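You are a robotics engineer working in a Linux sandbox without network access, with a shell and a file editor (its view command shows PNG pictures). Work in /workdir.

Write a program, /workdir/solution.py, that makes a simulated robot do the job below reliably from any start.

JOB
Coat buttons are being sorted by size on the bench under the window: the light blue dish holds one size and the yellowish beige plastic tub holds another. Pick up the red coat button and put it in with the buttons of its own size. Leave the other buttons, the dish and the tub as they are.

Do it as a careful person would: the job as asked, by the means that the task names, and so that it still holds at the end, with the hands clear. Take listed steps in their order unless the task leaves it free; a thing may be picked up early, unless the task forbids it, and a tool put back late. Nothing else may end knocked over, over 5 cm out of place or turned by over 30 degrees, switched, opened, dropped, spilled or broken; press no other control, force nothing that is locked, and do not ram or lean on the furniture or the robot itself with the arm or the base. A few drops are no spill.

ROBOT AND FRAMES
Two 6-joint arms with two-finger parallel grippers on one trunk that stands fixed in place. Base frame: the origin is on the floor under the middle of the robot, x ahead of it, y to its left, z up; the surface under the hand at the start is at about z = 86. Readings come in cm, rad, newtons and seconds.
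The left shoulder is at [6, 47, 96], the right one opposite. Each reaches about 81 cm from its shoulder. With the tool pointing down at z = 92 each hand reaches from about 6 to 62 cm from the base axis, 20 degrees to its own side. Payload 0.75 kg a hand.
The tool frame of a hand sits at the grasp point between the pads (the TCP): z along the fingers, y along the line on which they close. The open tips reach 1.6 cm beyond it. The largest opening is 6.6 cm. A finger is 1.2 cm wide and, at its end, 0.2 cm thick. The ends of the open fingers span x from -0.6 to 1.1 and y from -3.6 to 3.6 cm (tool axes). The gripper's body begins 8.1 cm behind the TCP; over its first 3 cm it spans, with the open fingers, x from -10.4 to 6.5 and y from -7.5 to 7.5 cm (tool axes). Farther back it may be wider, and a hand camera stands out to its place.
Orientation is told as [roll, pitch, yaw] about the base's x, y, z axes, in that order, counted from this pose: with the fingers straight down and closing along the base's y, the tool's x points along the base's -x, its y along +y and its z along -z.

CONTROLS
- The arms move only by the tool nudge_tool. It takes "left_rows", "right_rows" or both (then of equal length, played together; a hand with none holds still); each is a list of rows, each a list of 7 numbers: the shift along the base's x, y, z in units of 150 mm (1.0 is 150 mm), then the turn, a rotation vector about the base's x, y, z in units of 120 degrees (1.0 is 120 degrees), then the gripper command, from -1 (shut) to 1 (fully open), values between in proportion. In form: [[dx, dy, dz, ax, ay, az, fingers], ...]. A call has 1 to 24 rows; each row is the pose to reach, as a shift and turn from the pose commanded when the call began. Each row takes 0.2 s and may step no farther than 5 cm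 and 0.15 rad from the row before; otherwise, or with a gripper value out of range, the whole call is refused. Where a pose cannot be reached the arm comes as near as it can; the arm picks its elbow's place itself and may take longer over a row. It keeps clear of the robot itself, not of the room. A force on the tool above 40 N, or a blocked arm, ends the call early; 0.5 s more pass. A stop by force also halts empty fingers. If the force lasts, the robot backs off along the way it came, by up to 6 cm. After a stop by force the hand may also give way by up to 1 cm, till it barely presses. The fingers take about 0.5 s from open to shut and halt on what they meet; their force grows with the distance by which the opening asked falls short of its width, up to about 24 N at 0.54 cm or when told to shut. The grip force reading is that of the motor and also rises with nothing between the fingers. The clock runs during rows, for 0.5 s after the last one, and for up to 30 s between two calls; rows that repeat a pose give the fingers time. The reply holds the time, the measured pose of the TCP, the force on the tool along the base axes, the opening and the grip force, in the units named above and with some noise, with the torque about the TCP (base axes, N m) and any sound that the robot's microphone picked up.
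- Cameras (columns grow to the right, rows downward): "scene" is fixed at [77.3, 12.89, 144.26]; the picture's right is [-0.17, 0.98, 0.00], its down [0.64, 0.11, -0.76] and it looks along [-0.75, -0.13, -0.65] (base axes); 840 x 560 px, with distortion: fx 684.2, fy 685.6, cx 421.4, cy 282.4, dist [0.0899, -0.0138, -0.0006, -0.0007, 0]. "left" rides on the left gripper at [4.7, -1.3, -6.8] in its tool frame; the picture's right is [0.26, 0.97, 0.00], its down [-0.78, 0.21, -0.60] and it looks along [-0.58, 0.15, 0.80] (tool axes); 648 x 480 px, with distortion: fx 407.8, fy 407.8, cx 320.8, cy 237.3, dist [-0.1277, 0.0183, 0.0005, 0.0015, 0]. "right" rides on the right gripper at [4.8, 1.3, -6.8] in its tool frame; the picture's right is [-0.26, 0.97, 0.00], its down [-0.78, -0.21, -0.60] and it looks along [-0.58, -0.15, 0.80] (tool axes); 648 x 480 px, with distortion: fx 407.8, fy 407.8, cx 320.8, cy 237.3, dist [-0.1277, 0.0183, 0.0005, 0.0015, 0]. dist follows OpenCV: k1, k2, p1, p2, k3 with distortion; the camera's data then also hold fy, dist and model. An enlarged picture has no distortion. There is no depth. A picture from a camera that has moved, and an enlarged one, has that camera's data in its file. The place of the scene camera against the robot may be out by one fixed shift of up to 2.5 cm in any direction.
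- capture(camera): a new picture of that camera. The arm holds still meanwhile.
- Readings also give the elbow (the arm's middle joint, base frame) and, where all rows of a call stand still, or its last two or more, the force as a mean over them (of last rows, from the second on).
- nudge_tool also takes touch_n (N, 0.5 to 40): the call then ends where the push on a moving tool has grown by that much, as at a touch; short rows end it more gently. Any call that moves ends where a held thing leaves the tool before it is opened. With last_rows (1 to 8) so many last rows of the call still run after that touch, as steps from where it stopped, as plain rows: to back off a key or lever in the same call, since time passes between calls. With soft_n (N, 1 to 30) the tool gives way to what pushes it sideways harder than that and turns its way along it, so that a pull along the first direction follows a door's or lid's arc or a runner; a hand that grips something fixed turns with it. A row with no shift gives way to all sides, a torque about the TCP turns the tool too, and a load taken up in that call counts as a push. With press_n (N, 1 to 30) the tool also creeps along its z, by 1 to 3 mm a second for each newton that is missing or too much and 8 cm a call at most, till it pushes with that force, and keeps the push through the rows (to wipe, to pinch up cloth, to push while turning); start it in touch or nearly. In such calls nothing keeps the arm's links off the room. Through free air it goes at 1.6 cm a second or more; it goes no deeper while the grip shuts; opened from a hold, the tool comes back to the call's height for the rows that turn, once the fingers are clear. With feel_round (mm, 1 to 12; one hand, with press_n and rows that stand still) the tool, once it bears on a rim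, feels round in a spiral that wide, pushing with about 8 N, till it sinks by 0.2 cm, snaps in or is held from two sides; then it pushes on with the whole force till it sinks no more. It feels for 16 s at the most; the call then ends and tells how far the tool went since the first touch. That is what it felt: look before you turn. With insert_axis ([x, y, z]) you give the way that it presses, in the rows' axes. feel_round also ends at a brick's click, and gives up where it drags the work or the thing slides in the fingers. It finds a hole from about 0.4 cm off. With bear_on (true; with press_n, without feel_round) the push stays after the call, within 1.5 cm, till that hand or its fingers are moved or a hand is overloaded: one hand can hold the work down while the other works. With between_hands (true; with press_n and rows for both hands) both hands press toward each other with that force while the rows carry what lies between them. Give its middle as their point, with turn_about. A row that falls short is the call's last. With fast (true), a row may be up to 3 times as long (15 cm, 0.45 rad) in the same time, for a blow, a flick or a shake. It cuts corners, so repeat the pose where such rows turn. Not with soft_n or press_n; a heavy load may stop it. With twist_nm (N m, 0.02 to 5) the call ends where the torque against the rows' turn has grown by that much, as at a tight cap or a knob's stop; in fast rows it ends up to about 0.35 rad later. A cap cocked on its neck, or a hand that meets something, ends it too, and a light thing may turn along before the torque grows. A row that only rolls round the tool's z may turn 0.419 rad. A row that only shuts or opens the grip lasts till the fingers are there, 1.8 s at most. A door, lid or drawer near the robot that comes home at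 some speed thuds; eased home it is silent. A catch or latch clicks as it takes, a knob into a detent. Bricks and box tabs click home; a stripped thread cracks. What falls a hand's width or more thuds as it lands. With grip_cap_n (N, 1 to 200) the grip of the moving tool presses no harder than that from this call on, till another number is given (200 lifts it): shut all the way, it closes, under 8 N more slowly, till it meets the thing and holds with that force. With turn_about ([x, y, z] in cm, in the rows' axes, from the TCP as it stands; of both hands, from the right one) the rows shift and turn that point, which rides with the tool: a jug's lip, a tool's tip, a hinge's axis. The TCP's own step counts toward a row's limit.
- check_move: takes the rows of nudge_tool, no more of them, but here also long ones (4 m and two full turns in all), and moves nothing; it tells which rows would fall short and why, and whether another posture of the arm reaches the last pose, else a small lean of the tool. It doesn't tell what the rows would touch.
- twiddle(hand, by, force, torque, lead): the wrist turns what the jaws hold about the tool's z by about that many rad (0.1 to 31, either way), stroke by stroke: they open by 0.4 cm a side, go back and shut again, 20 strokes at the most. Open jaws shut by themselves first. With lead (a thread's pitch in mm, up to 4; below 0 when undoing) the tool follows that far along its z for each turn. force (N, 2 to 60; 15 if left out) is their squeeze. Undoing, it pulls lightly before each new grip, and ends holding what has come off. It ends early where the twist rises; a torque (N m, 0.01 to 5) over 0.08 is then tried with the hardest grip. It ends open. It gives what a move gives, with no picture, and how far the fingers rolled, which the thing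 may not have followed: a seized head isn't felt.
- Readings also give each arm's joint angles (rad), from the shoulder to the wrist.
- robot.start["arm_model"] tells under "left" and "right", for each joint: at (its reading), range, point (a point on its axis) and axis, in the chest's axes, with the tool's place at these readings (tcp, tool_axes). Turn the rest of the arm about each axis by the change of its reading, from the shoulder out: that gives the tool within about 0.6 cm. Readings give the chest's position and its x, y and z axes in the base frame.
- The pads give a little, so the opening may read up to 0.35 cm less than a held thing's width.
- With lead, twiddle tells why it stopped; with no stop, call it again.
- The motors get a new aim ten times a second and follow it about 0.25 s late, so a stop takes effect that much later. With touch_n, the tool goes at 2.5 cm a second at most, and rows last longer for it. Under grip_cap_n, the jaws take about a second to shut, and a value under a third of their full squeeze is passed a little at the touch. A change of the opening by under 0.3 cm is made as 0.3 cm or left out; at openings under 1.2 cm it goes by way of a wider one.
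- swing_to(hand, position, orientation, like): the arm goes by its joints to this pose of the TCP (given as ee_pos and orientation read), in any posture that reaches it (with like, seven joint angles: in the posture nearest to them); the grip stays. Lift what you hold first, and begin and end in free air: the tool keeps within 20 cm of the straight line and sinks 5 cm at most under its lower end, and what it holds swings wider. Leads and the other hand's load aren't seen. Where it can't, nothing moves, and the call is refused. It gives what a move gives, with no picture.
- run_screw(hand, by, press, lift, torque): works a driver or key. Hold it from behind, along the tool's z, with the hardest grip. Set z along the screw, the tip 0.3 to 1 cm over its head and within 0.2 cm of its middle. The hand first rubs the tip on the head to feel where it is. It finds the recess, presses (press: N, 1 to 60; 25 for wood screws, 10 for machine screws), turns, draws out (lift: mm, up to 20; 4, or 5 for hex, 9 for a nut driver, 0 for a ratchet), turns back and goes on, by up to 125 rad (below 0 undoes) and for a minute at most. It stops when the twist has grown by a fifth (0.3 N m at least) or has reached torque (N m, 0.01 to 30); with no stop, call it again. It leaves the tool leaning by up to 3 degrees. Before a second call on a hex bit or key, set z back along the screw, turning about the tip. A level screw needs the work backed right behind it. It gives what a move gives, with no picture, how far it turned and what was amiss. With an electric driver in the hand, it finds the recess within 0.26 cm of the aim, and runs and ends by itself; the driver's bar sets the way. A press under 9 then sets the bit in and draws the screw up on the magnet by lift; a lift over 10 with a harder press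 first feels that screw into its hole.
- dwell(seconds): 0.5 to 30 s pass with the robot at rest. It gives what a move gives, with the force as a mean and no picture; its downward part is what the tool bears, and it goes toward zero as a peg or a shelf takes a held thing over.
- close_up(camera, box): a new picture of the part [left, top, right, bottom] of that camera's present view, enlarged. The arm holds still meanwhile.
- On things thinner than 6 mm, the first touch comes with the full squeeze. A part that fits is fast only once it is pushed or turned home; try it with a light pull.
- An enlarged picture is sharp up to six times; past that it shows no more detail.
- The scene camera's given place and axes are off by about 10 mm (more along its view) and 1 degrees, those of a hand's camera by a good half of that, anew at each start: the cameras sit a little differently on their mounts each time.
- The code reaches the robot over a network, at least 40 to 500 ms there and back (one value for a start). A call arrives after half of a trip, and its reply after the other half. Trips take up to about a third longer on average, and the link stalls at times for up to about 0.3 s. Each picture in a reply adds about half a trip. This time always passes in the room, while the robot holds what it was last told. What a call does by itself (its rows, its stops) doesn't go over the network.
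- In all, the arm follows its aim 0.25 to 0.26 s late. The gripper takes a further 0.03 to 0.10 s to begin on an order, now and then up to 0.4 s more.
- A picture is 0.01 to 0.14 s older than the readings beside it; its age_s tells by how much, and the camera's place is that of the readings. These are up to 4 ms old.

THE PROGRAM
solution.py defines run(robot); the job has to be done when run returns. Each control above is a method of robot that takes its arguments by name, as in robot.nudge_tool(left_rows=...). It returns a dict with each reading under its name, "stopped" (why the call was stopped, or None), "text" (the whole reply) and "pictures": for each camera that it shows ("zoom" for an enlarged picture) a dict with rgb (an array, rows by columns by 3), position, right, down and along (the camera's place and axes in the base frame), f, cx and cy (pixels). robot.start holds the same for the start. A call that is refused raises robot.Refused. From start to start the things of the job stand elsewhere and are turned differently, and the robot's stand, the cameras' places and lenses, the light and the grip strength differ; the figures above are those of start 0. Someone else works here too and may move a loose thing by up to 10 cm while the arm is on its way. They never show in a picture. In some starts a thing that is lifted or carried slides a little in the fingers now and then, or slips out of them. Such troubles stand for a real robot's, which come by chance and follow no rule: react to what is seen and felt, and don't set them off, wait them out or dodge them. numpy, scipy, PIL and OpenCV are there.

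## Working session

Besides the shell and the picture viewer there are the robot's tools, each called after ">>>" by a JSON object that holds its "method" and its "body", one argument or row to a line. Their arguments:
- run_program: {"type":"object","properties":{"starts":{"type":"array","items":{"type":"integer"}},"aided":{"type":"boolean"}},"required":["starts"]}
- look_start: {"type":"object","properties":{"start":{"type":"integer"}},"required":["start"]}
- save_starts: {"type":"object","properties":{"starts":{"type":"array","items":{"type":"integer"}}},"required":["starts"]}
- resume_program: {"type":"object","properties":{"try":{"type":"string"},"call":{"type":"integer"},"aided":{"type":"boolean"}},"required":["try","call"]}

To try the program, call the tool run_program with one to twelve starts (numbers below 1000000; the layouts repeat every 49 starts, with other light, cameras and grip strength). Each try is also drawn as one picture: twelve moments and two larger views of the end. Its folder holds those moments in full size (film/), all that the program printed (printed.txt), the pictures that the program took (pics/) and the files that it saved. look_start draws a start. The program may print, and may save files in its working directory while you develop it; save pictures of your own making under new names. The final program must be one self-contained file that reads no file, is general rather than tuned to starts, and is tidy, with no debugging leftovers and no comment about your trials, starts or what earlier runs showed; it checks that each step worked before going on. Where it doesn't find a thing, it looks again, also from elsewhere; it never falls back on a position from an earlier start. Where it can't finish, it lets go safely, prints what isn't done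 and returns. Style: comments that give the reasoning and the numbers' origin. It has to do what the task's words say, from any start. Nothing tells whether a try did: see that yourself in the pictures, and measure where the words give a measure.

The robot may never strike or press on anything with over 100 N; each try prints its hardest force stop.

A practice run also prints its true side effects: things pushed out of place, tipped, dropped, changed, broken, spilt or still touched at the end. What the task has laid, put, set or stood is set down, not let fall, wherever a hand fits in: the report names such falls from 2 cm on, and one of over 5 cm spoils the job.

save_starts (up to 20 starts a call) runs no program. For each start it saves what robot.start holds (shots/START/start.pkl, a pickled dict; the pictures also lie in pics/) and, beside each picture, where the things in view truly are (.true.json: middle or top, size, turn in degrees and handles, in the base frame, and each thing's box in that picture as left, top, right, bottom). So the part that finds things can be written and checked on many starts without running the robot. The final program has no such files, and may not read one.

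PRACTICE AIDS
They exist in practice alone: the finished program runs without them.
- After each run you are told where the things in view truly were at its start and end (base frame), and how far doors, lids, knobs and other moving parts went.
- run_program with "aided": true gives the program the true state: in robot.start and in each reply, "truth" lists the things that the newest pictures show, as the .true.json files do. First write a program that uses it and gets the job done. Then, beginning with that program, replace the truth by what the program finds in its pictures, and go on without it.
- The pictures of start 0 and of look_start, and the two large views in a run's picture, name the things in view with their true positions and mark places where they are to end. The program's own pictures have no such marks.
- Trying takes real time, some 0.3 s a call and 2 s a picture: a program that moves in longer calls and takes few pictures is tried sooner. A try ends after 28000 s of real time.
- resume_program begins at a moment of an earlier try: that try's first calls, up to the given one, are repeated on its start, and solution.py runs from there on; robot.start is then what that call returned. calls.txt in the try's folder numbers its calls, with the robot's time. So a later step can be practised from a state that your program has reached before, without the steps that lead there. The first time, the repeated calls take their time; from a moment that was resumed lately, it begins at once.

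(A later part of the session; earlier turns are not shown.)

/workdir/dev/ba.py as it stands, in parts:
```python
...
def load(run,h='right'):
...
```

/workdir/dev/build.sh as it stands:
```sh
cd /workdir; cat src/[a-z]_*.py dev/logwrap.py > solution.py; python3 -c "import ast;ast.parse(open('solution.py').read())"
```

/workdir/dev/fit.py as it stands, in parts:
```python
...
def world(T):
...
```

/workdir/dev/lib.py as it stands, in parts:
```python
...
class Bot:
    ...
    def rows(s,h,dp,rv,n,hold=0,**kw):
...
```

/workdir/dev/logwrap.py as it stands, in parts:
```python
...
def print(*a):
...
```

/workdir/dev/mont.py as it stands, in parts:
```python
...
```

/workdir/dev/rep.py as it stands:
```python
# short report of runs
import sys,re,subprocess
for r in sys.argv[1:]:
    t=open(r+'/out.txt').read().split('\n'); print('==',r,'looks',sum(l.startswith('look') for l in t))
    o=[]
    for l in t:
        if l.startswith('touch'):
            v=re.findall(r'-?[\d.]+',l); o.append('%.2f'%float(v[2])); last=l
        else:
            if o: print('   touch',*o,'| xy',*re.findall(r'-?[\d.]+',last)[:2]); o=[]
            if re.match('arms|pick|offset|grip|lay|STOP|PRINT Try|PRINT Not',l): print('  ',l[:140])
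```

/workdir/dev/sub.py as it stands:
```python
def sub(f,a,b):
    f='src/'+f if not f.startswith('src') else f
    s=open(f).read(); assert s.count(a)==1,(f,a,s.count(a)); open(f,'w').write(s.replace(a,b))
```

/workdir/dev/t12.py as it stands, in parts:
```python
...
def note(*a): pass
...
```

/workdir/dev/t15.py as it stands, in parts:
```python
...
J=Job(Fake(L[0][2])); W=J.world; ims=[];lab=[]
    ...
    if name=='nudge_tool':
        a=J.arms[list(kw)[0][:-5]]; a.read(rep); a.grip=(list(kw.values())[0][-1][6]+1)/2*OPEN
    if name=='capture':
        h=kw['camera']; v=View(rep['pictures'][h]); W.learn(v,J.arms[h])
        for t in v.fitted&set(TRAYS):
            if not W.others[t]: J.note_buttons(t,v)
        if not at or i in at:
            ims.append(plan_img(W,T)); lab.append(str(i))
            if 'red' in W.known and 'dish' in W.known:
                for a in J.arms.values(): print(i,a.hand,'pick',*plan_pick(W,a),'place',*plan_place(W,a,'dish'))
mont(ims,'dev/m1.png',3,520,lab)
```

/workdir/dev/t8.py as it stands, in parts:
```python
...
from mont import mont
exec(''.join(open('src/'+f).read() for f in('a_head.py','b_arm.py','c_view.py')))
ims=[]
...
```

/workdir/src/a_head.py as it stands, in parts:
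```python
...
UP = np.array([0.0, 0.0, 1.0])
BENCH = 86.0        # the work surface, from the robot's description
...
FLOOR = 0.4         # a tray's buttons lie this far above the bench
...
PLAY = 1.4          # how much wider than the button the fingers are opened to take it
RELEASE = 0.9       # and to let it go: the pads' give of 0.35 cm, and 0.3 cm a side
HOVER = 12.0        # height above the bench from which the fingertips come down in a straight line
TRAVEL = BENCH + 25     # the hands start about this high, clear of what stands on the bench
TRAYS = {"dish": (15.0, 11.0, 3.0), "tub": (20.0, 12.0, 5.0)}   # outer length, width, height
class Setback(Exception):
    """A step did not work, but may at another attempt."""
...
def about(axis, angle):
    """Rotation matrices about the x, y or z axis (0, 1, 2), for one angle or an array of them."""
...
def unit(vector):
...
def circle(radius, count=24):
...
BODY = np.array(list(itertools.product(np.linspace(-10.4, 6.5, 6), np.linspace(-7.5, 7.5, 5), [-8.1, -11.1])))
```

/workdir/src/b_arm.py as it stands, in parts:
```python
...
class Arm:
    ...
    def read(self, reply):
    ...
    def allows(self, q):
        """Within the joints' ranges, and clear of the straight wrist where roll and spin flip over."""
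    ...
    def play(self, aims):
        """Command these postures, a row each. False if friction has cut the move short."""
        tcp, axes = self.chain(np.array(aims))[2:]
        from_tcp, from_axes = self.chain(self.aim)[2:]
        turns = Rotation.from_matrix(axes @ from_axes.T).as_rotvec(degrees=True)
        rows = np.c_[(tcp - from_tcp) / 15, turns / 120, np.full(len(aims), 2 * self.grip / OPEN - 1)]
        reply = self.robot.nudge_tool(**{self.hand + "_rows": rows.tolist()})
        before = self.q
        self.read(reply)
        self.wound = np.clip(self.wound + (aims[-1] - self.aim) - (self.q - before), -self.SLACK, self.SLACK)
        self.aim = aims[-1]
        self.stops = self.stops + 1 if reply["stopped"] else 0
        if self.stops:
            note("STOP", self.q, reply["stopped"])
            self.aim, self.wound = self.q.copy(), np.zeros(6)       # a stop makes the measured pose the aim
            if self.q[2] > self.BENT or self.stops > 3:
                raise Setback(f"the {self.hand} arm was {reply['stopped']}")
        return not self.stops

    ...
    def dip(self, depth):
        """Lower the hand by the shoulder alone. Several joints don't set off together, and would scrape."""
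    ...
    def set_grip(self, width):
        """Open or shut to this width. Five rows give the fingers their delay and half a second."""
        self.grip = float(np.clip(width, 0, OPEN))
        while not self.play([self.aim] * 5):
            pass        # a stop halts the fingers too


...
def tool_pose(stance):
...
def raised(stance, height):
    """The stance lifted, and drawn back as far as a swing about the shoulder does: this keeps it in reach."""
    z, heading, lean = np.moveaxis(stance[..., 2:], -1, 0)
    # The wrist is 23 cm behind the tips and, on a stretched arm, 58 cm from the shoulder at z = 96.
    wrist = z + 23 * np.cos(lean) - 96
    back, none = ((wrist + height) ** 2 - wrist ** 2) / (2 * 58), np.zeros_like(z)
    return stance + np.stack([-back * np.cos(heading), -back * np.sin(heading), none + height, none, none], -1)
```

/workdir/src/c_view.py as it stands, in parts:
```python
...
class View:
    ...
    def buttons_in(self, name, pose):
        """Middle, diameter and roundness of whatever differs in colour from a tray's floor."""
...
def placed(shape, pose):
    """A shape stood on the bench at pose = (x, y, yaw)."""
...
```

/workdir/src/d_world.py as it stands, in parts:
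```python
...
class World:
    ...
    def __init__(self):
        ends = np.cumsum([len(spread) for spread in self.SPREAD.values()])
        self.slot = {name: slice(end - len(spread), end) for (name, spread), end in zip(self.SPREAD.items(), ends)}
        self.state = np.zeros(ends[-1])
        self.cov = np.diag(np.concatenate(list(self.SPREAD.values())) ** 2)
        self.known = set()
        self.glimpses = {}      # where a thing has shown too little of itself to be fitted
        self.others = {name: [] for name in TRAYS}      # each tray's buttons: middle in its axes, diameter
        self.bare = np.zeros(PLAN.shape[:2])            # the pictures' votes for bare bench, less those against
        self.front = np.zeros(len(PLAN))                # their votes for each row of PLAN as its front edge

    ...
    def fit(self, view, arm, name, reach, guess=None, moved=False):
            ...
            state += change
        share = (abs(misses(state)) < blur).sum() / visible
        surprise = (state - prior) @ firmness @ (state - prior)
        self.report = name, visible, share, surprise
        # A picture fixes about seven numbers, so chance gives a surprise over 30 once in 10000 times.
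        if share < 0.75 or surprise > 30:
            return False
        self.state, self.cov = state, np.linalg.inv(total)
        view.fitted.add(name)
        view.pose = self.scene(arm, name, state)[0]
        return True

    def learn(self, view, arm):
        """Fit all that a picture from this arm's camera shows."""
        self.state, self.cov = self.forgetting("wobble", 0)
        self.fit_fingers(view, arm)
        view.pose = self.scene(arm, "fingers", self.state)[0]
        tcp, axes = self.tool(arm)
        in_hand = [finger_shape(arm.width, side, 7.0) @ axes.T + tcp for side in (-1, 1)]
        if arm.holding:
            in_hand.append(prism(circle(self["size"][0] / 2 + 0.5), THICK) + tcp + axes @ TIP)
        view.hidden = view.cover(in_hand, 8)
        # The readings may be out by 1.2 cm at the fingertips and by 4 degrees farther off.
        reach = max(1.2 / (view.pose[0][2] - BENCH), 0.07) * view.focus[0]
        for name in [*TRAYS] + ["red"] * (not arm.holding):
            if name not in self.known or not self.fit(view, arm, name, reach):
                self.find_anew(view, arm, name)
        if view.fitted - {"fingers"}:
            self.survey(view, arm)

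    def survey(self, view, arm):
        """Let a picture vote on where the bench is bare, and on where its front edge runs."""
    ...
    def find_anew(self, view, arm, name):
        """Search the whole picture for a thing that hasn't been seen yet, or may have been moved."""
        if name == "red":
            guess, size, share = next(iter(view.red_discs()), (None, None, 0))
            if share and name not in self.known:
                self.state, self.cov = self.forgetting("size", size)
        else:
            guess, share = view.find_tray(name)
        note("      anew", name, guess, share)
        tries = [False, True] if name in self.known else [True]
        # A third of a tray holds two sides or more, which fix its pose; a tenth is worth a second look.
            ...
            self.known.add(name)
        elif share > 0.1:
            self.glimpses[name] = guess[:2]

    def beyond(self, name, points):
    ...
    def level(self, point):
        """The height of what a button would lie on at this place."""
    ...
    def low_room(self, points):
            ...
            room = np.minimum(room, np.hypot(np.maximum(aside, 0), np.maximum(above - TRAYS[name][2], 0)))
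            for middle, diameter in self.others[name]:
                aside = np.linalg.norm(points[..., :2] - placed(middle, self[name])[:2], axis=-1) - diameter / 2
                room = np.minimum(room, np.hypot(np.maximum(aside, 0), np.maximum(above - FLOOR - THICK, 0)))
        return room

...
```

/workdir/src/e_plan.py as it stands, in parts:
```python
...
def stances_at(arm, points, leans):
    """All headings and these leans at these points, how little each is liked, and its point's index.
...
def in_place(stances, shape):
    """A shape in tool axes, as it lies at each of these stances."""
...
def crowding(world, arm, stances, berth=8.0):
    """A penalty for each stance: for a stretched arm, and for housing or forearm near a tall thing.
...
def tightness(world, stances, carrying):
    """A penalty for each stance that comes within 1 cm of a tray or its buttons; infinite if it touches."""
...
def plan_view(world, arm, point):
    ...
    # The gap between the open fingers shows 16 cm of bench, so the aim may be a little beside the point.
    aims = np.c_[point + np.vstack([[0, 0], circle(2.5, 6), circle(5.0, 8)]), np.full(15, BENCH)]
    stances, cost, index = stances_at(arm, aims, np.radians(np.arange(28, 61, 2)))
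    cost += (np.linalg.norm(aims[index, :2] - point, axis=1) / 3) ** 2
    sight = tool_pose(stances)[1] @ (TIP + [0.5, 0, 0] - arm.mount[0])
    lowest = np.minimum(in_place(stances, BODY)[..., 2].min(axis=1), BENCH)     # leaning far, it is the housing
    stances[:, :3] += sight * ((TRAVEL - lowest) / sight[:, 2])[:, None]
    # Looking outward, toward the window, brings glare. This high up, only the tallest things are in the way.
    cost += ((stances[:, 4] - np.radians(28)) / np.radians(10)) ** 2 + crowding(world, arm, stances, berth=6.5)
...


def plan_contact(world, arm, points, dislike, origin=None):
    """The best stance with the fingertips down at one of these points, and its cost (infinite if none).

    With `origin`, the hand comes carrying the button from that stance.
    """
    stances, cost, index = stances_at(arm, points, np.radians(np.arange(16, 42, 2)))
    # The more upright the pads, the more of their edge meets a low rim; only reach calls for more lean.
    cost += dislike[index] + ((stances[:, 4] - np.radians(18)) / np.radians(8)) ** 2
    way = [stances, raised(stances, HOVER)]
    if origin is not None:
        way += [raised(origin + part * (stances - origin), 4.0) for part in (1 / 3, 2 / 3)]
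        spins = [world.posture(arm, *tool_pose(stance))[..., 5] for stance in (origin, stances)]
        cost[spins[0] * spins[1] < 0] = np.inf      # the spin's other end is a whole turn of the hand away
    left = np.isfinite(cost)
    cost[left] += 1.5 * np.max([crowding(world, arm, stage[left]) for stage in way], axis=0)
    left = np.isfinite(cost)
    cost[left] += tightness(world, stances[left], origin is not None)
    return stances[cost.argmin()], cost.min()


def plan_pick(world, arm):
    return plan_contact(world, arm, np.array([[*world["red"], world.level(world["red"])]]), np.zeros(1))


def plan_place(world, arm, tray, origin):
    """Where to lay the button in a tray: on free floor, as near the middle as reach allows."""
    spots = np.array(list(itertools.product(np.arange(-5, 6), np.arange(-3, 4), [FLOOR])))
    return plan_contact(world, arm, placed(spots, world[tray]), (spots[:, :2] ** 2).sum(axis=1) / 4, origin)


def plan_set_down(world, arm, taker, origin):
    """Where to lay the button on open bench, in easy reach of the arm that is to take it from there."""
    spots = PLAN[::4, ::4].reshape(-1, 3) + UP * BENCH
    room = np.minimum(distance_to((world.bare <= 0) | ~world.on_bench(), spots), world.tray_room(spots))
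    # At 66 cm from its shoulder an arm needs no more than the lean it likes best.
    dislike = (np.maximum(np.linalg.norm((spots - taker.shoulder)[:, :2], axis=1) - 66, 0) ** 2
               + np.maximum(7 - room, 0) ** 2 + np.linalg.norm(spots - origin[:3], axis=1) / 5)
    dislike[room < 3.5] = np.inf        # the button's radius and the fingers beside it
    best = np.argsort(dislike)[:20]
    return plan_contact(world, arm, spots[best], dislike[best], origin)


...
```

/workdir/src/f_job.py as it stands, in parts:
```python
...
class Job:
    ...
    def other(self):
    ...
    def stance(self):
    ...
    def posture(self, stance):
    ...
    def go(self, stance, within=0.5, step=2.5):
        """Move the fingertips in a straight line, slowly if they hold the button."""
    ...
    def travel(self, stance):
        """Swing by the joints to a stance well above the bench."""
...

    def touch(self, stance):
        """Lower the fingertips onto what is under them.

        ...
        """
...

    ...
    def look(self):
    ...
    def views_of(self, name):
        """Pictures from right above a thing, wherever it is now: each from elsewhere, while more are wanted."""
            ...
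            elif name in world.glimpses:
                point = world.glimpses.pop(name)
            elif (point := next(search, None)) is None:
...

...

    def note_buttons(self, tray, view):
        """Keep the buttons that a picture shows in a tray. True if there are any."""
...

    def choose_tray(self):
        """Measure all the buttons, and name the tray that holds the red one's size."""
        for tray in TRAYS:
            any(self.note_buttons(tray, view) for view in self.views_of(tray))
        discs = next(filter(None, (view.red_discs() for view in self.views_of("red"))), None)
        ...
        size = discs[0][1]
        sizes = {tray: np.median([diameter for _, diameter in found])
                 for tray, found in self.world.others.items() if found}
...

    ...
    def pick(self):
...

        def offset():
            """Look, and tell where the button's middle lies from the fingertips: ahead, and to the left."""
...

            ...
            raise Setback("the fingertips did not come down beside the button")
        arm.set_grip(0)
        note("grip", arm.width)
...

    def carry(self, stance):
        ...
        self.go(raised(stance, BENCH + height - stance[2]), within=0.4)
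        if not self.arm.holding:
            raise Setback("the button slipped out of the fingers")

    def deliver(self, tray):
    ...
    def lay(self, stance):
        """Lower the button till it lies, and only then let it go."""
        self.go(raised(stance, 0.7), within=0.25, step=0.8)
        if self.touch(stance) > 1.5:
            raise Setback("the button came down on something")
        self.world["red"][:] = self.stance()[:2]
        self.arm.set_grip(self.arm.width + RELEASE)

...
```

View /workdir/dev/m1.png

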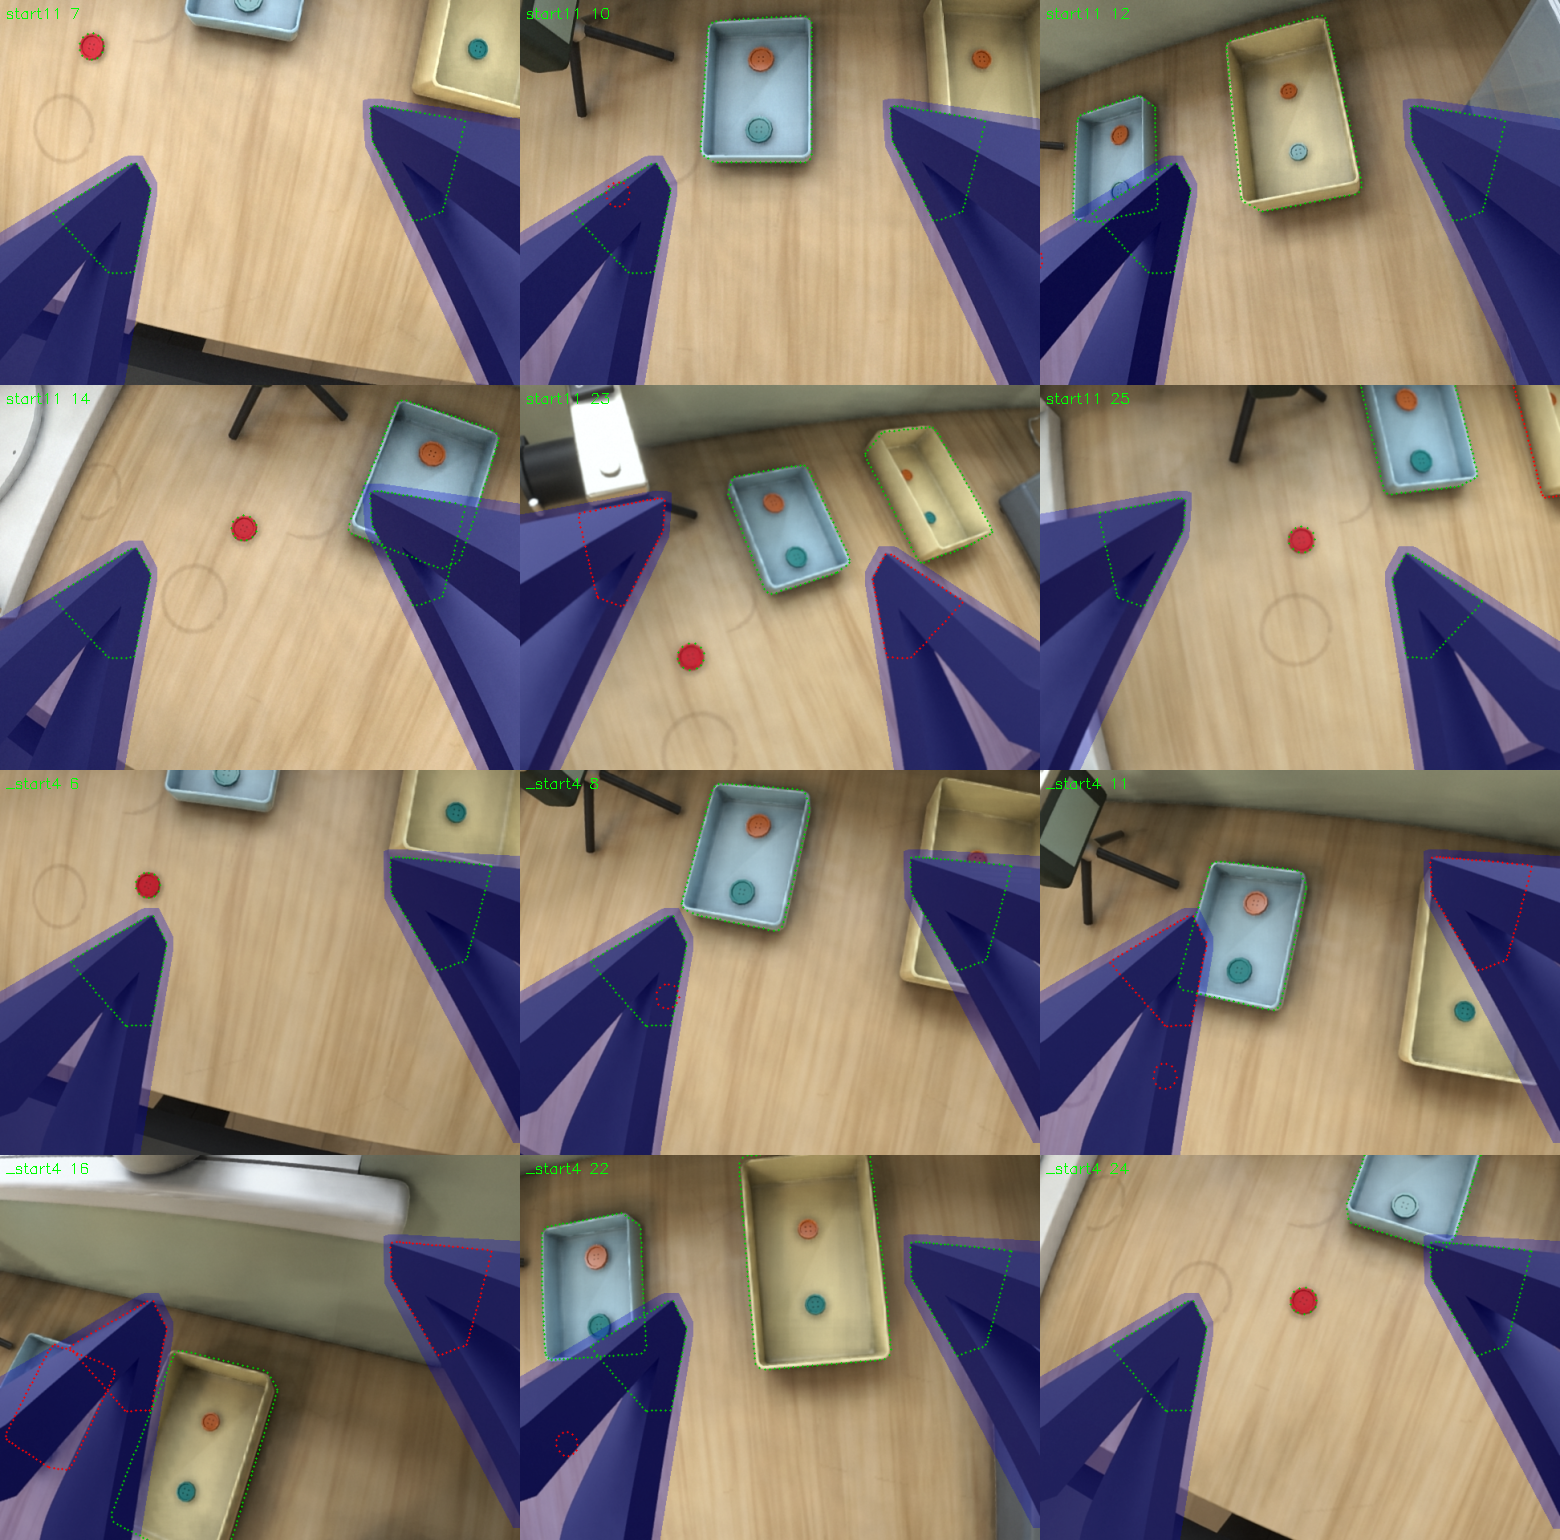

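```bash
cd /workdir; python3 - <<'E'
exec(open('dev/sub.py').read())
# gentle grip, slips noticed at once
sub('a_head.py','''HOVER = 12.0 ''','''SQUEEZE = 8.0       # N; ample for a few grams, and a button that slips from it isn't shot across the bench
HOVER = 12.0 ''')
sub('b_arm.py','''        reply = self.robot.nudge_tool(**{self.hand + "_rows": rows.tolist()})
        before = self.q
''','''        reply = self.robot.nudge_tool(**{self.hand + "_rows": rows.tolist()}, grip_cap_n=SQUEEZE)
        before, held = self.q, self.holding
''')
sub('b_arm.py','''            if self.q[2] > self.BENT or self.stops > 3:
                raise Setback(f"the {self.hand} arm was {reply['stopped']}")
''','''        if held and not self.holding:
            raise Setback("the button has slipped from between the fingers")
        if self.stops > (3 if self.q[2] < self.BENT else 0):
            raise Setback(f"the {self.hand} arm was {reply['stopped']}")
''')
sub('b_arm.py','Five rows give the fingers their delay and half a second.','Eight rows give the fingers their delay, and a second to move.')
sub('b_arm.py','self.play([self.aim] * 5)','self.play([self.aim] * 8)')
sub('b_arm.py','''on a stretched arm, 58 cm from the shoulder at z = 96.''','''on a stretched arm, 55 cm out from the shoulder at z = 96.''')
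sub('b_arm.py','(2 * 58)','(2 * 55)')
sub('f_job.py','''        if not self.arm.holding:
            raise Setback("the button slipped out of the fingers")
''','')
# the trays' buttons from every picture
s=open('src/f_job.py').read()
a=s.index('    def note_buttons'); b=s.index('    def choose_tray')
s=s[:a]+s[b:]
s=s.replace('any(self.note_buttons(tray, view) for view in self.views_of(tray))','any(self.world.others[tray] for _ in self.views_of(tray))')
s=s.replace("point = world.glimpses.pop(name)","point = world.glimpses.pop(name)[1]")
open('src/f_job.py','w').write(s)
sub('d_world.py','''        if view.fitted - {"fingers"}:
            self.survey(view, arm)
''','''        for name in view.fitted & set(TRAYS):
            self.note_buttons(view, name)
        if view.fitted - {"fingers"}:
            self.survey(view, arm)

    def note_buttons(self, view, tray):
        """Add the buttons that a picture shows in a tray: glare or a finger may hide one in any of them."""
        pose, others = self[tray], self.others[tray]
        for middle, diameter, _ in view.buttons_in(tray, pose):
            if "red" in view.fitted and np.linalg.norm(middle - self["red"]) < 1:
                continue
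            seen = np.r_[(middle - pose[:2]) @ about(2, pose[2])[:2, :2], diameter]
            same = [other for other in others if np.linalg.norm(other[:2] - seen[:2]) < diameter / 2]
            if same:
                same[0] += (seen - same[0]) / 3
            else:
                others.append(seen)
''')
sub('d_world.py',"# each tray's buttons: middle in its axes, diameter","# each tray's buttons: x, y in its axes, diameter")
sub('d_world.py','''            for middle, diameter in self.others[name]:
                aside = np.linalg.norm(points[..., :2] - placed(middle, self[name])[:2], axis=-1) - diameter / 2
''','''            for x, y, diameter in self.others[name]:
                aside = np.linalg.norm((points - placed([x, y, 0], self[name]))[..., :2], axis=-1) - diameter / 2
''')
sub('f_job.py','np.median([diameter for _, diameter in found])','np.median(found, axis=0)[2]')
sub('d_world.py',"        self.glimpses = {}      # where a thing has shown too little of itself to be fitted","        self.glimpses = {}      # share and place of a thing that has shown too little of itself to be fitted")
sub('d_world.py','''        elif share > 0.1:
            self.glimpses[name] = guess[:2]
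''','''        elif share > self.glimpses.get(name, [0.1])[0]:
            self.glimpses[name] = share, guess[:2]
''')
sub('d_world.py','''        view.fitted.add(name)
''','''        self.glimpses.pop(name, None)
        view.fitted.add(name)
''')
# views: never stretch far
sub('e_plan.py','''    aims = np.c_[point + np.vstack([[0, 0], circle(2.5, 6), circle(5.0, 8)]), np.full(15, BENCH)]
    stances, cost, index = stances_at(arm, aims, np.radians(np.arange(28, 61, 2)))
''','''    # A far point shows beyond the fingertips, which spares reaching toward the wall.
    nearer = np.outer([8, 12, 16, 20], unit(arm.shoulder[:2] - point))
    aims = np.insert(point + np.vstack([[0, 0], circle(2.5, 6), circle(5.0, 8), nearer]), 2, BENCH, axis=1)
    stances, cost, index = stances_at(arm, aims, np.radians(np.arange(28, 47, 2)))
''')
sub('e_plan.py','''    lowest = np.minimum(in_place(stances, BODY)[..., 2].min(axis=1), BENCH)     # leaning far, it is the housing
    stances[:, :3] += sight * ((TRAVEL - lowest) / sight[:, 2])[:, None]
''','''    stances[:, :3] += sight * (TRAVEL - BENCH) / sight[:, 2:]
''')
sub('e_plan.py','np.radians(np.arange(28, 47, 2)))','np.radians(np.arange(28, 45, 2)))')
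# far trays
sub('e_plan.py','np.radians(np.arange(16, 42, 2)))','np.radians(np.arange(16, 49, 2)))')
sub('e_plan.py','''    """Where to lay the button in a tray: on free floor, as near the middle as reach allows."""
    spots = np.array(list(itertools.product(np.arange(-5, 6), np.arange(-3, 4), [FLOOR])))
    return plan_contact(world, arm, placed(spots, world[tray]), (spots[:, :2] ** 2).sum(axis=1) / 4, origin)
''','''    """Where to lay the button in a tray: on free floor, as near the middle as reach allows.

    At the end of its reach the leaning hand doesn't fit down past the rim. It then stops just above the
    other buttons or, failing that, a fingertip's height above the floor.
    """
    best = origin, np.inf
    for gap, dislike in ((0.0, 0.0), (0.7, 15.0), (1.3, 25.0)):
        if dislike < best[1]:
            spots = np.array(list(itertools.product(np.arange(-5, 6), np.arange(-3, 4), [FLOOR + gap])))
            dislike += (spots[:, :2] ** 2).sum(axis=1) / 4
            plan = plan_contact(world, arm, placed(spots, world[tray]), dislike, origin)
            best = min(best, plan, key=lambda plan: plan[1])
    return best
''')
sub('f_job.py','''        """Lower the button till it lies, and only then let it go."""
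        self.go(raised(stance, 0.7), within=0.25, step=0.8)
        if self.touch(stance) > 1.5:
            raise Setback("the button came down on something")
''','''        """Lower the button till it lies, or as far as the hand fits in, and only then let it go."""
        gap = stance[2] - self.world.level(stance)
        self.go(raised(stance, max(0.7 - gap, 0)), within=0.25, step=0.8)
        if gap < 0.1 and self.touch(stance) > 1.5:
            raise Setback("the button came down on something")
''')
s=open('dev/t15.py').read()
a=s.index("        for t in v.fitted"); b=s.index("        if not at")
s=s[:a]+s[b:]
s=s.replace("for a in J.arms.values(): print(i,a.hand,'pick',*plan_pick(W,a),'place',*plan_place(W,a,'dish'))","for a in J.arms.values(): p=plan_pick(W,a); print(i,a.hand,'pick',*p,'place',*plan_place(W,a,'dish',p[0]),'dish',W['dish'],W.others['dish'])")
open('dev/t15.py','w').write(s)
E
sed -i 's/list(kw.values())\[0\]/list(kw.values())[0]/' dev/t15.py; time python3 dev/t15.py runs/013_start4 24 | cut -c1-260;  python3 dev/t15.py runs/011_start64 90 | cut -c1-260; python3 dev/t15.py runs/013_start11 $(grep "call" runs/013_start11/out.txt | tail -3 | head -1 | awk '{print $2}') | cut -c1-260
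```

```text
24 left pick [50.48  3.16 86.   -0.48  0.35] 0.18574050870050834 place [50.48  3.16 86.   -0.48  0.35] inf dish [67.67 -3.61 -0.  ] [array([-4.09, -0.24,  2.79]), array([ 3.87, -0.18,  3.03])]
24 right pick [50.48  3.16 86.    0.65  0.49] 2.388158819296387 place [66.67 -5.61 86.4   0.4   0.73] 27.000673230442136 dish [67.67 -3.61 -0.  ] [array([-4.09, -0.24,  2.79]), array([ 3.87, -0.18,  3.03])]
146 left pick [46.29  2.54 86.   -0.53  0.31] 3.4238754566884197e-32 place [46.29  2.54 86.   -0.53  0.31] inf dish [ 68.7  -10.33   0.  ] [array([3.99, 0.09, 3.05]), array([-4.08,  0.12,  2.84])]
146 right pick [46.29  2.54 86.    0.59  0.38] 0.5438177027446225 place [ 68.7  -10.33  86.4    0.33   0.7 ] 12.485282066046059 dish [ 68.7  -10.33   0.  ] [array([3.99, 0.09, 3.05]), array([-4.08,  0.12,  2.84])]
real	0m7.583s
user	0m7.590s
sys	0m0.172s
Traceback (most recent call last):
  File "/workdir/dev/t15.py", line 5, in <module>
    L=pickle.load(open(r+'/log.pkl','rb')); s=int(r.split('start')[1]); T=layout(s%49)
                                                                          ~~~~~~^^^^^^
  File "/workdir/dev/tab2.py", line 4, in layout
    T=things(s); L={}
  File "/workdir/dev/tab.py", line 6, in things
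    for t in json.load(open(f'shots/{s}/pics/000_{c}.true.json'))['things']:
                       ~~~~^^^^^^^^^^^^^^^^^^^^^^^^^^^^^^^^^^^^^
FileNotFoundError: [Errno 2] No such file or directory: 'shots/15/pics/000_scene.true.json'
```

```bash
cd /workdir; ls shots | tr '\n' ' '; [ -e shots/15 ] || ln -s 64 shots/15; ls shots/15/pics; bash dev/build.sh
```

```text
0 1 10 11 12 13 14 16 17 18 19 2 20 21 22 23 24 25 26 27 28 29 3 30 31 32 33 34 35 36 4 5 6 64 7 8 9 000_left.json
000_left.png
000_left.true.json
000_right.json
000_right.png
000_right.true.json
000_scene.json
000_scene.png
000_scene.true.json
```

>>> {"method": "run_program", "body": {
  "starts": [4]
}}

```text
start 4: the program ran to its end; ended at 150 s after 88 calls; force stops 0; side effects: none; picture: runs/014_start4/film.png
truly, at the start (base frame, cm): coat button middle [50.5, 1.7, 86.2], turned -104.0 degrees; capsule dish top [67.6, -5.0, 86.3], turned 0.0 degrees; shoe dryer air dial middle [31.0, -51.5, 89.7], turned to 0.0 degrees (shut 0.0, open 90.0); coat button middle [63.6, -5.0, 86.6], turned 0.0 degrees; camera shutter button middle [68.6, 13.0, 103.6], slid to -0.0 (shut 0.0, open 0.2); coat button middle [63.6, -29.0, 86.6], turned 0.0 degrees; capsule dish middle [67.6, -5.0, 87.5], turned 0.0 degrees; peg tub middle [67.6, -29.0, 88.5], turned 0.0 degrees
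truly, at the end (base frame, cm): coat button middle [65.0, -6.2, 87.0], turned -156.0 degrees; capsule dish top [67.5, -5.2, 86.3], turned 1.0 degrees; coat button middle [63.5, -5.2, 86.6], turned 0.0 degrees; capsule dish middle [67.5, -5.2, 87.5], turned 1.0 degrees; camera shutter button middle [68.6, 13.0, 103.6], slid to -0.0 (shut 0.0, open 0.2); coat button middle [63.6, -29.0, 86.6], turned 0.0 degrees; coat button middle [71.5, -5.1, 86.6], turned 1.0 degrees; peg tub middle [67.6, -29.0, 88.5], turned 0.0 degrees; coat button middle [71.6, -29.0, 86.6], turned 0.0 degrees; camera power switch middle [76.1, 13.0, 103.9], turned to -7.0 degrees (shut -7.0, open 7.0); camera middle [72.6, 12.0, 94.6], turned -180.0 degrees; camera lens cap middle [72.9, 19.4, 99.2], turned to 0.0 degrees (shut 0.0, open 110.0)
truly, parts that move: shoe dryer air dial turns from 0 (shut) to 90 (open) degrees: 0 at the start, 0 to 0 on the way, 0 at the end; camera shutter button slides from 0 (shut) to 2 (open) mm: -0 at the start, -0 to -0 on the way, -0 at the end; camera power switch turns from -7 (shut) to 7 (open) degrees: -7 at the start, -7 to -7 on the way, -7 at the end; camera lens cap turns from 0 (shut) to 110 (open) degrees: 0 at the start, 0 to 0 on the way, 0 at the end; shoe dryer lid turns from 0 (shut) to 80 (open) degrees: -0 at the start, -0 to -0 on the way, -0 at the end
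The red button is 3.0 cm across; 2.9 cm in the dish, 2.1 cm in the tub
Trying again: the button has slipped from between the fingers.
The red button lies in the dish.
```

```bash
cd /workdir; python3 dev/rep.py runs/014*; cat > dev/slip.py <<'E'
import pickle,numpy as np,sys
np.set_printoptions(precision=2,suppress=True)
for r in sys.argv[1:]:
    L=pickle.load(open(r+'/log.pkl','rb')); print(r); o=[]
    for i,(n,kw,rep) in enumerate(L):
        if n!='nudge_tool': continue
        h=list(kw)[0][:-5]; rows=np.array(list(kw.values())[0])
        if rows[-1,6]==-1: o.append('%d:%.0fs z%.1f w%.2f g%.0f%s'%(i,rep['time_s'],rep[h+'_ee_pos'][2]-87.4,rep[h+'_width'],rep[h+'_grasp_force'],' STOP' if rep['stopped'] else ''))
        elif o: print('   ',' | '.join(o)); o=[]
E
python3 dev/slip.py runs/014*; grep look runs/014_start4/out.txt | tail -14; P=($(ls runs/014_start4/pics/*right.png | tail -9)); python3 dev/mont.py dev/m1.png 3 500 ${P[@]}
```

```text
== runs/014_start4 looks 16
   arms 28.58 39.03
   pick [50.15  3.29 86.    0.65  0.49] 2.37
   touch 0.53 0.22 0.24 0.15 0.15 0.21 | xy -0.18 -0.13
   offset 0.21 0.02 0.21
   grip 2.88
   lay [67.41 -6.4  86.4   0.38  0.73] 27.67
   STOP [ 0.86  0.82  0.83 -0.12  1.06 -2.89] stopped in row 3 (right hand): the held thing left the tool; the commanded pose is now the measur
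   PRINT Trying again: the button has slipped from between the fingers.
   arms 38.73 49.87
   pick [51.25  2.29 86.    0.63  0.49] 2.33
   touch 0.49 0.44 0.29 0.30 0.33 0.25 0.25 0.21 | xy -0.07 -0.24
   offset 0.26 0.04 0.21
   grip 2.91
   lay [65.59 -5.62 87.1   0.41  0.7 ] 36.49
runs/014_start4
    38:64s z0.0 w2.88 g8 | 39:68s z0.9 w2.88 g8 | 40:69s z3.8 w2.88 g8 | 41:71s z4.2 w1.17 g0 STOP | 42:72s z3.9 w0.00 g1
    72:120s z0.0 w2.91 g8 | 73:124s z0.3 w2.91 g8 | 74:126s z4.1 w2.91 g8 | 75:130s z4.0 w2.91 g8 | 76:131s z3.9 w2.91 g7 | 78:134s z0.9 w2.91 g8 | 79:135s z0.7 w2.91 g8
look ['dish', 'fingers'] [ 61.84 -15.66 110.06   0.34   0.75] [49.26  3.99] [2.86]
look ['dish', 'tub'] [ 55.11 -32.95 110.56   0.09   0.66] [48.91  3.5 ] [2.83]
look ['dish', 'fingers', 'red'] [ 46.86  -2.14 111.85   0.56   0.74] [50.15  3.29] [2.85]
look ['dish', 'fingers', 'red'] [47.33  1.18 97.72  0.66  0.49] [50.57  2.69] [2.87]
look ['fingers', 'red'] [49.79  2.02 90.44  0.65  0.49] [50.95  2.51] [2.86]
look ['fingers', 'red'] [50.88  2.24 87.35  0.65  0.49] [51.15  2.34] [2.85]
look ['fingers', 'red'] [51.08  2.1  86.23  0.65  0.48] [51.24  2.23] [2.85]
look ['dish', 'fingers', 'red'] [ 48.2   -3.55 111.59   0.54   0.71] [51.25  2.29] [2.85]
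look ['dish', 'fingers', 'red'] [48.25 -0.26 98.45  0.62  0.49] [51.25  2.34] [2.84]
look ['fingers', 'red'] [49.84  1.62 90.88  0.63  0.48] [51.3   2.31] [2.84]
look ['fingers', 'red'] [51.04  2.07 87.54  0.62  0.49] [51.36  2.24] [2.84]
look ['fingers', 'red'] [51.26  1.99 86.2   0.62  0.48] [51.44  2.17] [2.84]
look ['dish', 'fingers'] [65.2  -5.64 90.42  0.4   0.71] [51.4   2.14] [2.84]
look ['dish', 'fingers', 'red', 'tub'] [ 58.22 -13.49 111.67   0.28   0.77] [66.   -5.63] [2.84]
```

View /workdir/dev/m1.png

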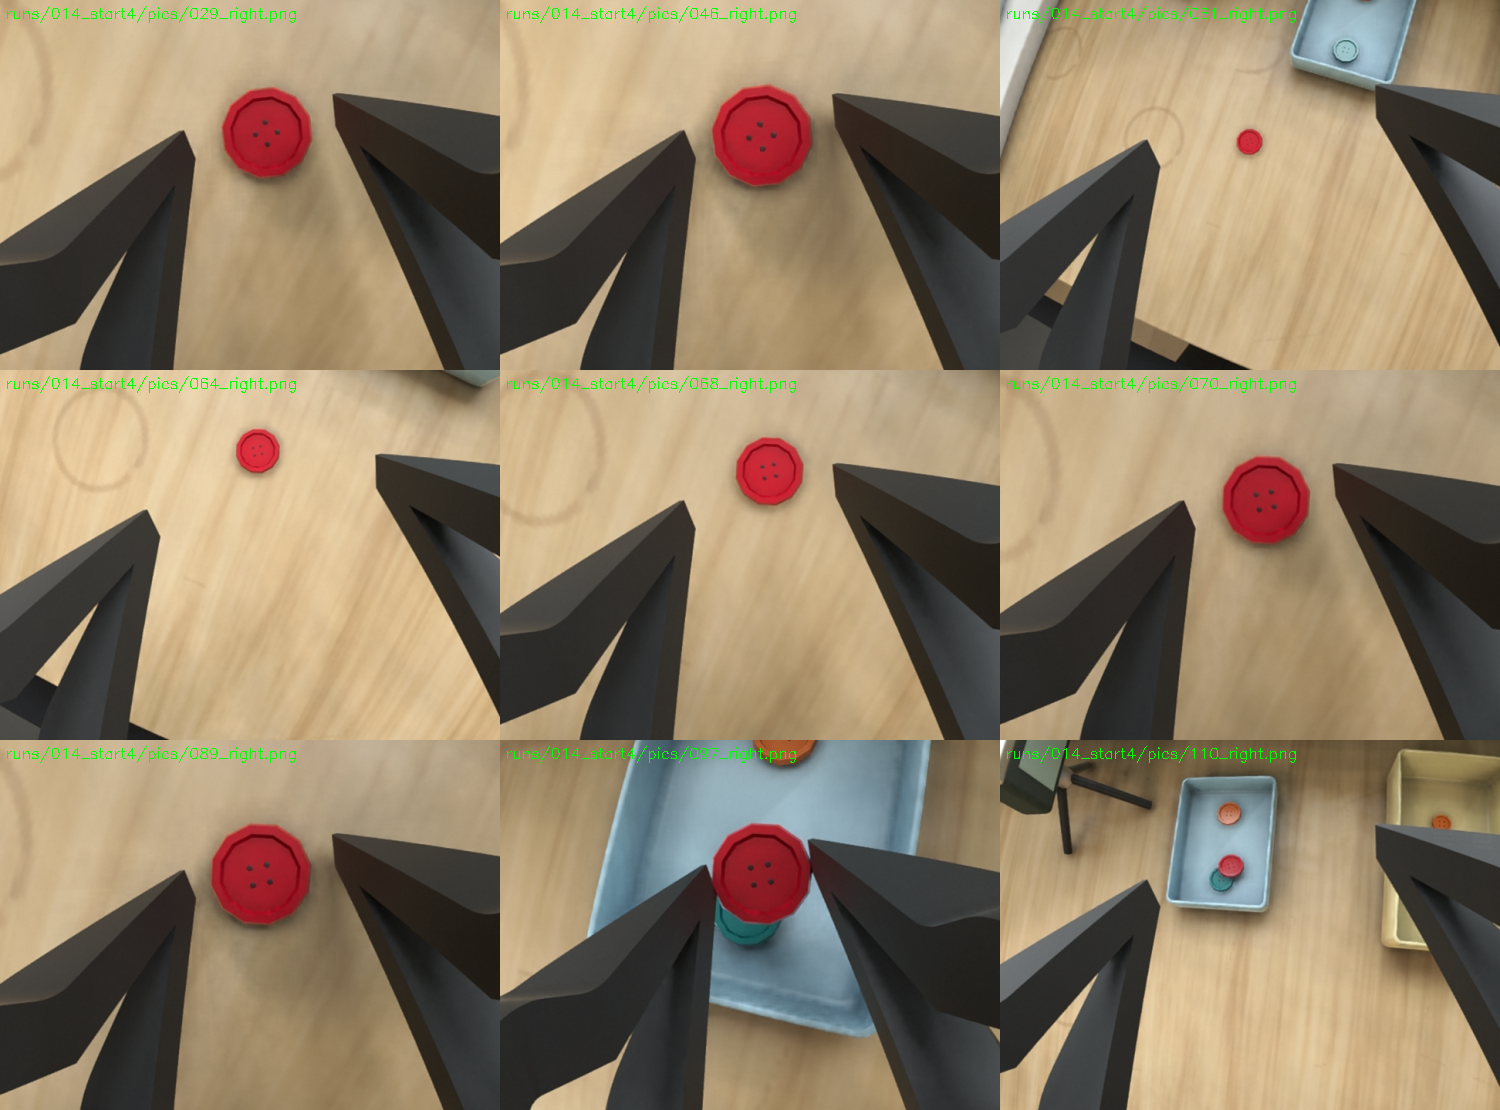

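```bash
cd /workdir; python3 - <<'E'
exec(open('dev/sub.py').read())
s=open('src/e_plan.py').read()
a=s.index('def plan_contact'); b=s.index('def plan_pick')
s=s[:a]+'''def plan_contact(world, arm, points, dislike, origin=None):
    """The best stance with the fingertips down at one of these points, and its cost (infinite if none).

    With `origin`, the hand comes carrying the button from that stance.
    """
    stances, cost, index = stances_at(arm, points, np.radians(np.arange(16, 49, 2)))
    # The more upright the pads, the more of their edge meets a low rim; only reach calls for more lean.
    cost += dislike[index] + ((stances[:, 4] - np.radians(18)) / np.radians(8)) ** 2
    q = world.posture(arm, *tool_pose(stances))
    able = arm.allows(q)
    if origin is not None:      # the spin's other end is a whole turn of the hand away
        able &= q[:, 5] * world.posture(arm, *tool_pose(origin))[5] > 0
    order = np.flatnonzero(able)[np.argsort(cost[able])]
    best = stances[0], np.inf
    for first in range(0, len(order), 1000):        # the likeliest first: penalties only add to the cost
        batch, total = stances[order[first:first + 1000]], cost[order[first:first + 1000]]
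        if total[0] >= best[1]:
            break
        way = [batch, raised(batch, HOVER)]
        if origin is not None:
            way += [raised(origin + part * (batch - origin), 4.0) for part in (1 / 3, 2 / 3)]
        total += 1.5 * np.max([crowding(world, arm, stage) for stage in way], axis=0)
        total += tightness(world, batch, carrying=origin is not None)
        if total.min() < best[1]:
            best = batch[total.argmin()], total.min()
    return best


'''+s[b:]
a=s.index('def plan_place'); b=s.index('def plan_set_down')
s=s[:a]+'''def plan_place(world, arm, tray, origin):
    """Where to lay the button in a tray: on free floor, as near the middle as reach allows.

    At the very end of its reach the leaning hand doesn't fit down past the rim, and stops a little above
    the floor. Laying the button on another is the last resort.
    """
    spots = np.array(list(itertools.product(np.arange(-5, 5.1, 0.5), np.arange(-3, 3.1, 0.5), [0.0, 0.6, 1.2])))
    dislike = (spots[:, :2] ** 2).sum(axis=1) / 4 + 20 * spots[:, 2]
    for x, y, diameter in world.others[tray]:
        dislike += 30 * (np.linalg.norm(spots[:, :2] - [x, y], axis=1) < (diameter + world["size"][0]) / 2 + 0.4)
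    return plan_contact(world, arm, placed(spots + UP * FLOOR, world[tray]), dislike, origin)


'''+s[b:]
open('src/e_plan.py','w').write(s)
s=open('src/f_job.py').read()
a=s.index('    def touch(self'); b=s.index('    # Looking')
s=s[:a]+'''    def touch(self, level, near):
        """Lower the fingertips onto what is under them, and tell how far above this level that is.

        The force readings are mostly friction, so the touch is told by the hand no longer following:
        three steps left undone press with about 7 N. Unless the level is `near`, that may still be
        the shoulder sticking, and three more are tried.
        """
        heights = [self.stance()[2] - level]
        for _ in range(18):
            self.arm.dip(0.2)
            heights.append(self.stance()[2] - level)
            note("touch", [0.0, 0.0, heights[-1]])
            steps = 3 if heights[-1] < near else 6
            if len(heights) > steps and heights[-1 - steps] - heights[-1] < 0.12:
                return heights[-1]
        raise Setback("the fingertips met nothing")

'''+s[b:]
a=s.index('        def offset():'); b=s.index('        arm.set_grip(0)')
s=s[:a]+'''        def aim_anew(allowance=0):
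            before = world["red"].copy()
            if "red" not in self.look().fitted or np.linalg.norm(world["red"] - before) > 1.5:
                raise Setback("the red button is no longer where it was")
            stance[:2] = world["red"] + allowance

        self.travel(raised(stance, HOVER))
        aim_anew()
        arm.set_grip(world["size"][0] + PLAY)
        self.go(raised(stance, 5.0))
        aim_anew()
        drift = np.zeros(2)     # to allow for: how the fingertips wander as they touch down
        for _ in range(4):
            self.go(raised(stance, 1.5), within=0.3)
            aim_anew(drift)
            self.go(raised(stance, 0.6), within=0.12, step=0.5)
            height = self.touch(stance[2], near=0.3)
            aim_anew()
            miss = (stance - self.stance())[:2]
            ahead, left = miss @ about(2, stance[3])[:2, :2]
            note("offset", ahead, left, height)
            # The pads' low corners span 1 cm at the rim's height, and the rim has to meet them in the middle.
            # The height is known to 0.3 cm.
            if -0.2 < ahead < 0.35 and abs(left) < PLAY / 2 - 0.15 and height < 0.55:
                break
            drift += miss / 2
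        else:
            raise Setback("the fingertips did not come down beside the button")
'''+s[b:]
s=s.replace("self.touch(stance) > 1.5","self.touch(stance[2], near=0.5) > 1.5")
open('src/f_job.py','w').write(s)
E
time python3 dev/t15.py runs/014_start4 37 71 | cut -c1-160; python3 dev/t15.py runs/011_start64 90 | cut -c1-160; python3 dev/t12.py | cut -c1-150; bash dev/build.sh
```

```text
37 left pick [51.24  2.23 86.   -0.48  0.38] 0.6166310915533045 place [63.41 -7.38 86.4  -1.56  0.28] inf dish [68.42 -4.4  -0.01] [array([-4.11, -0.22,  2.74])
37 right pick [51.24  2.23 86.    0.63  0.49] 2.2067341175367567 place [67.41 -6.4  86.4   0.38  0.73] 27.668766874029117 dish [68.42 -4.4  -0.01] [array([-4.11
71 left pick [51.44  2.17 86.   -0.48  0.38] 0.6399184352287632 place [63.58 -7.61 86.4  -1.56  0.28] inf dish [68.59 -4.63 -0.  ] [array([-4.11, -0.22,  2.74])
71 right pick [51.44  2.17 86.    0.62  0.49] 2.3608084797443722 place [67.58 -6.62 87.    0.38  0.77] 39.63754999667103 dish [68.59 -4.63 -0.  ] [array([-4.11,
90 left pick [49.7   0.92 86.   -0.51  0.38] 0.5184664906160715 place [61.62 -7.79 86.4  -1.58  0.28] inf dish [66.57 -4.71  0.02] [array([-4.07,  0.07,  2.79])
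90 right pick [49.7   0.92 86.    0.63  0.42] 0.9471671772946855 place [65.6  -6.22 86.4   0.3   0.7 ] 21.6939074443211 dish [66.57 -4.71  0.02] [array([-4.07, 
real	0m8.652s
user	0m8.420s
sys	0m0.290s
Traceback (most recent call last):
  File "/workdir/dev/t12.py", line 13, in <module>
    if n in v.fitted: J.note_buttons(n,v)
                      ^^^^^^^^^^^^^^
AttributeError: 'Job' object has no attribute 'note_buttons'
```

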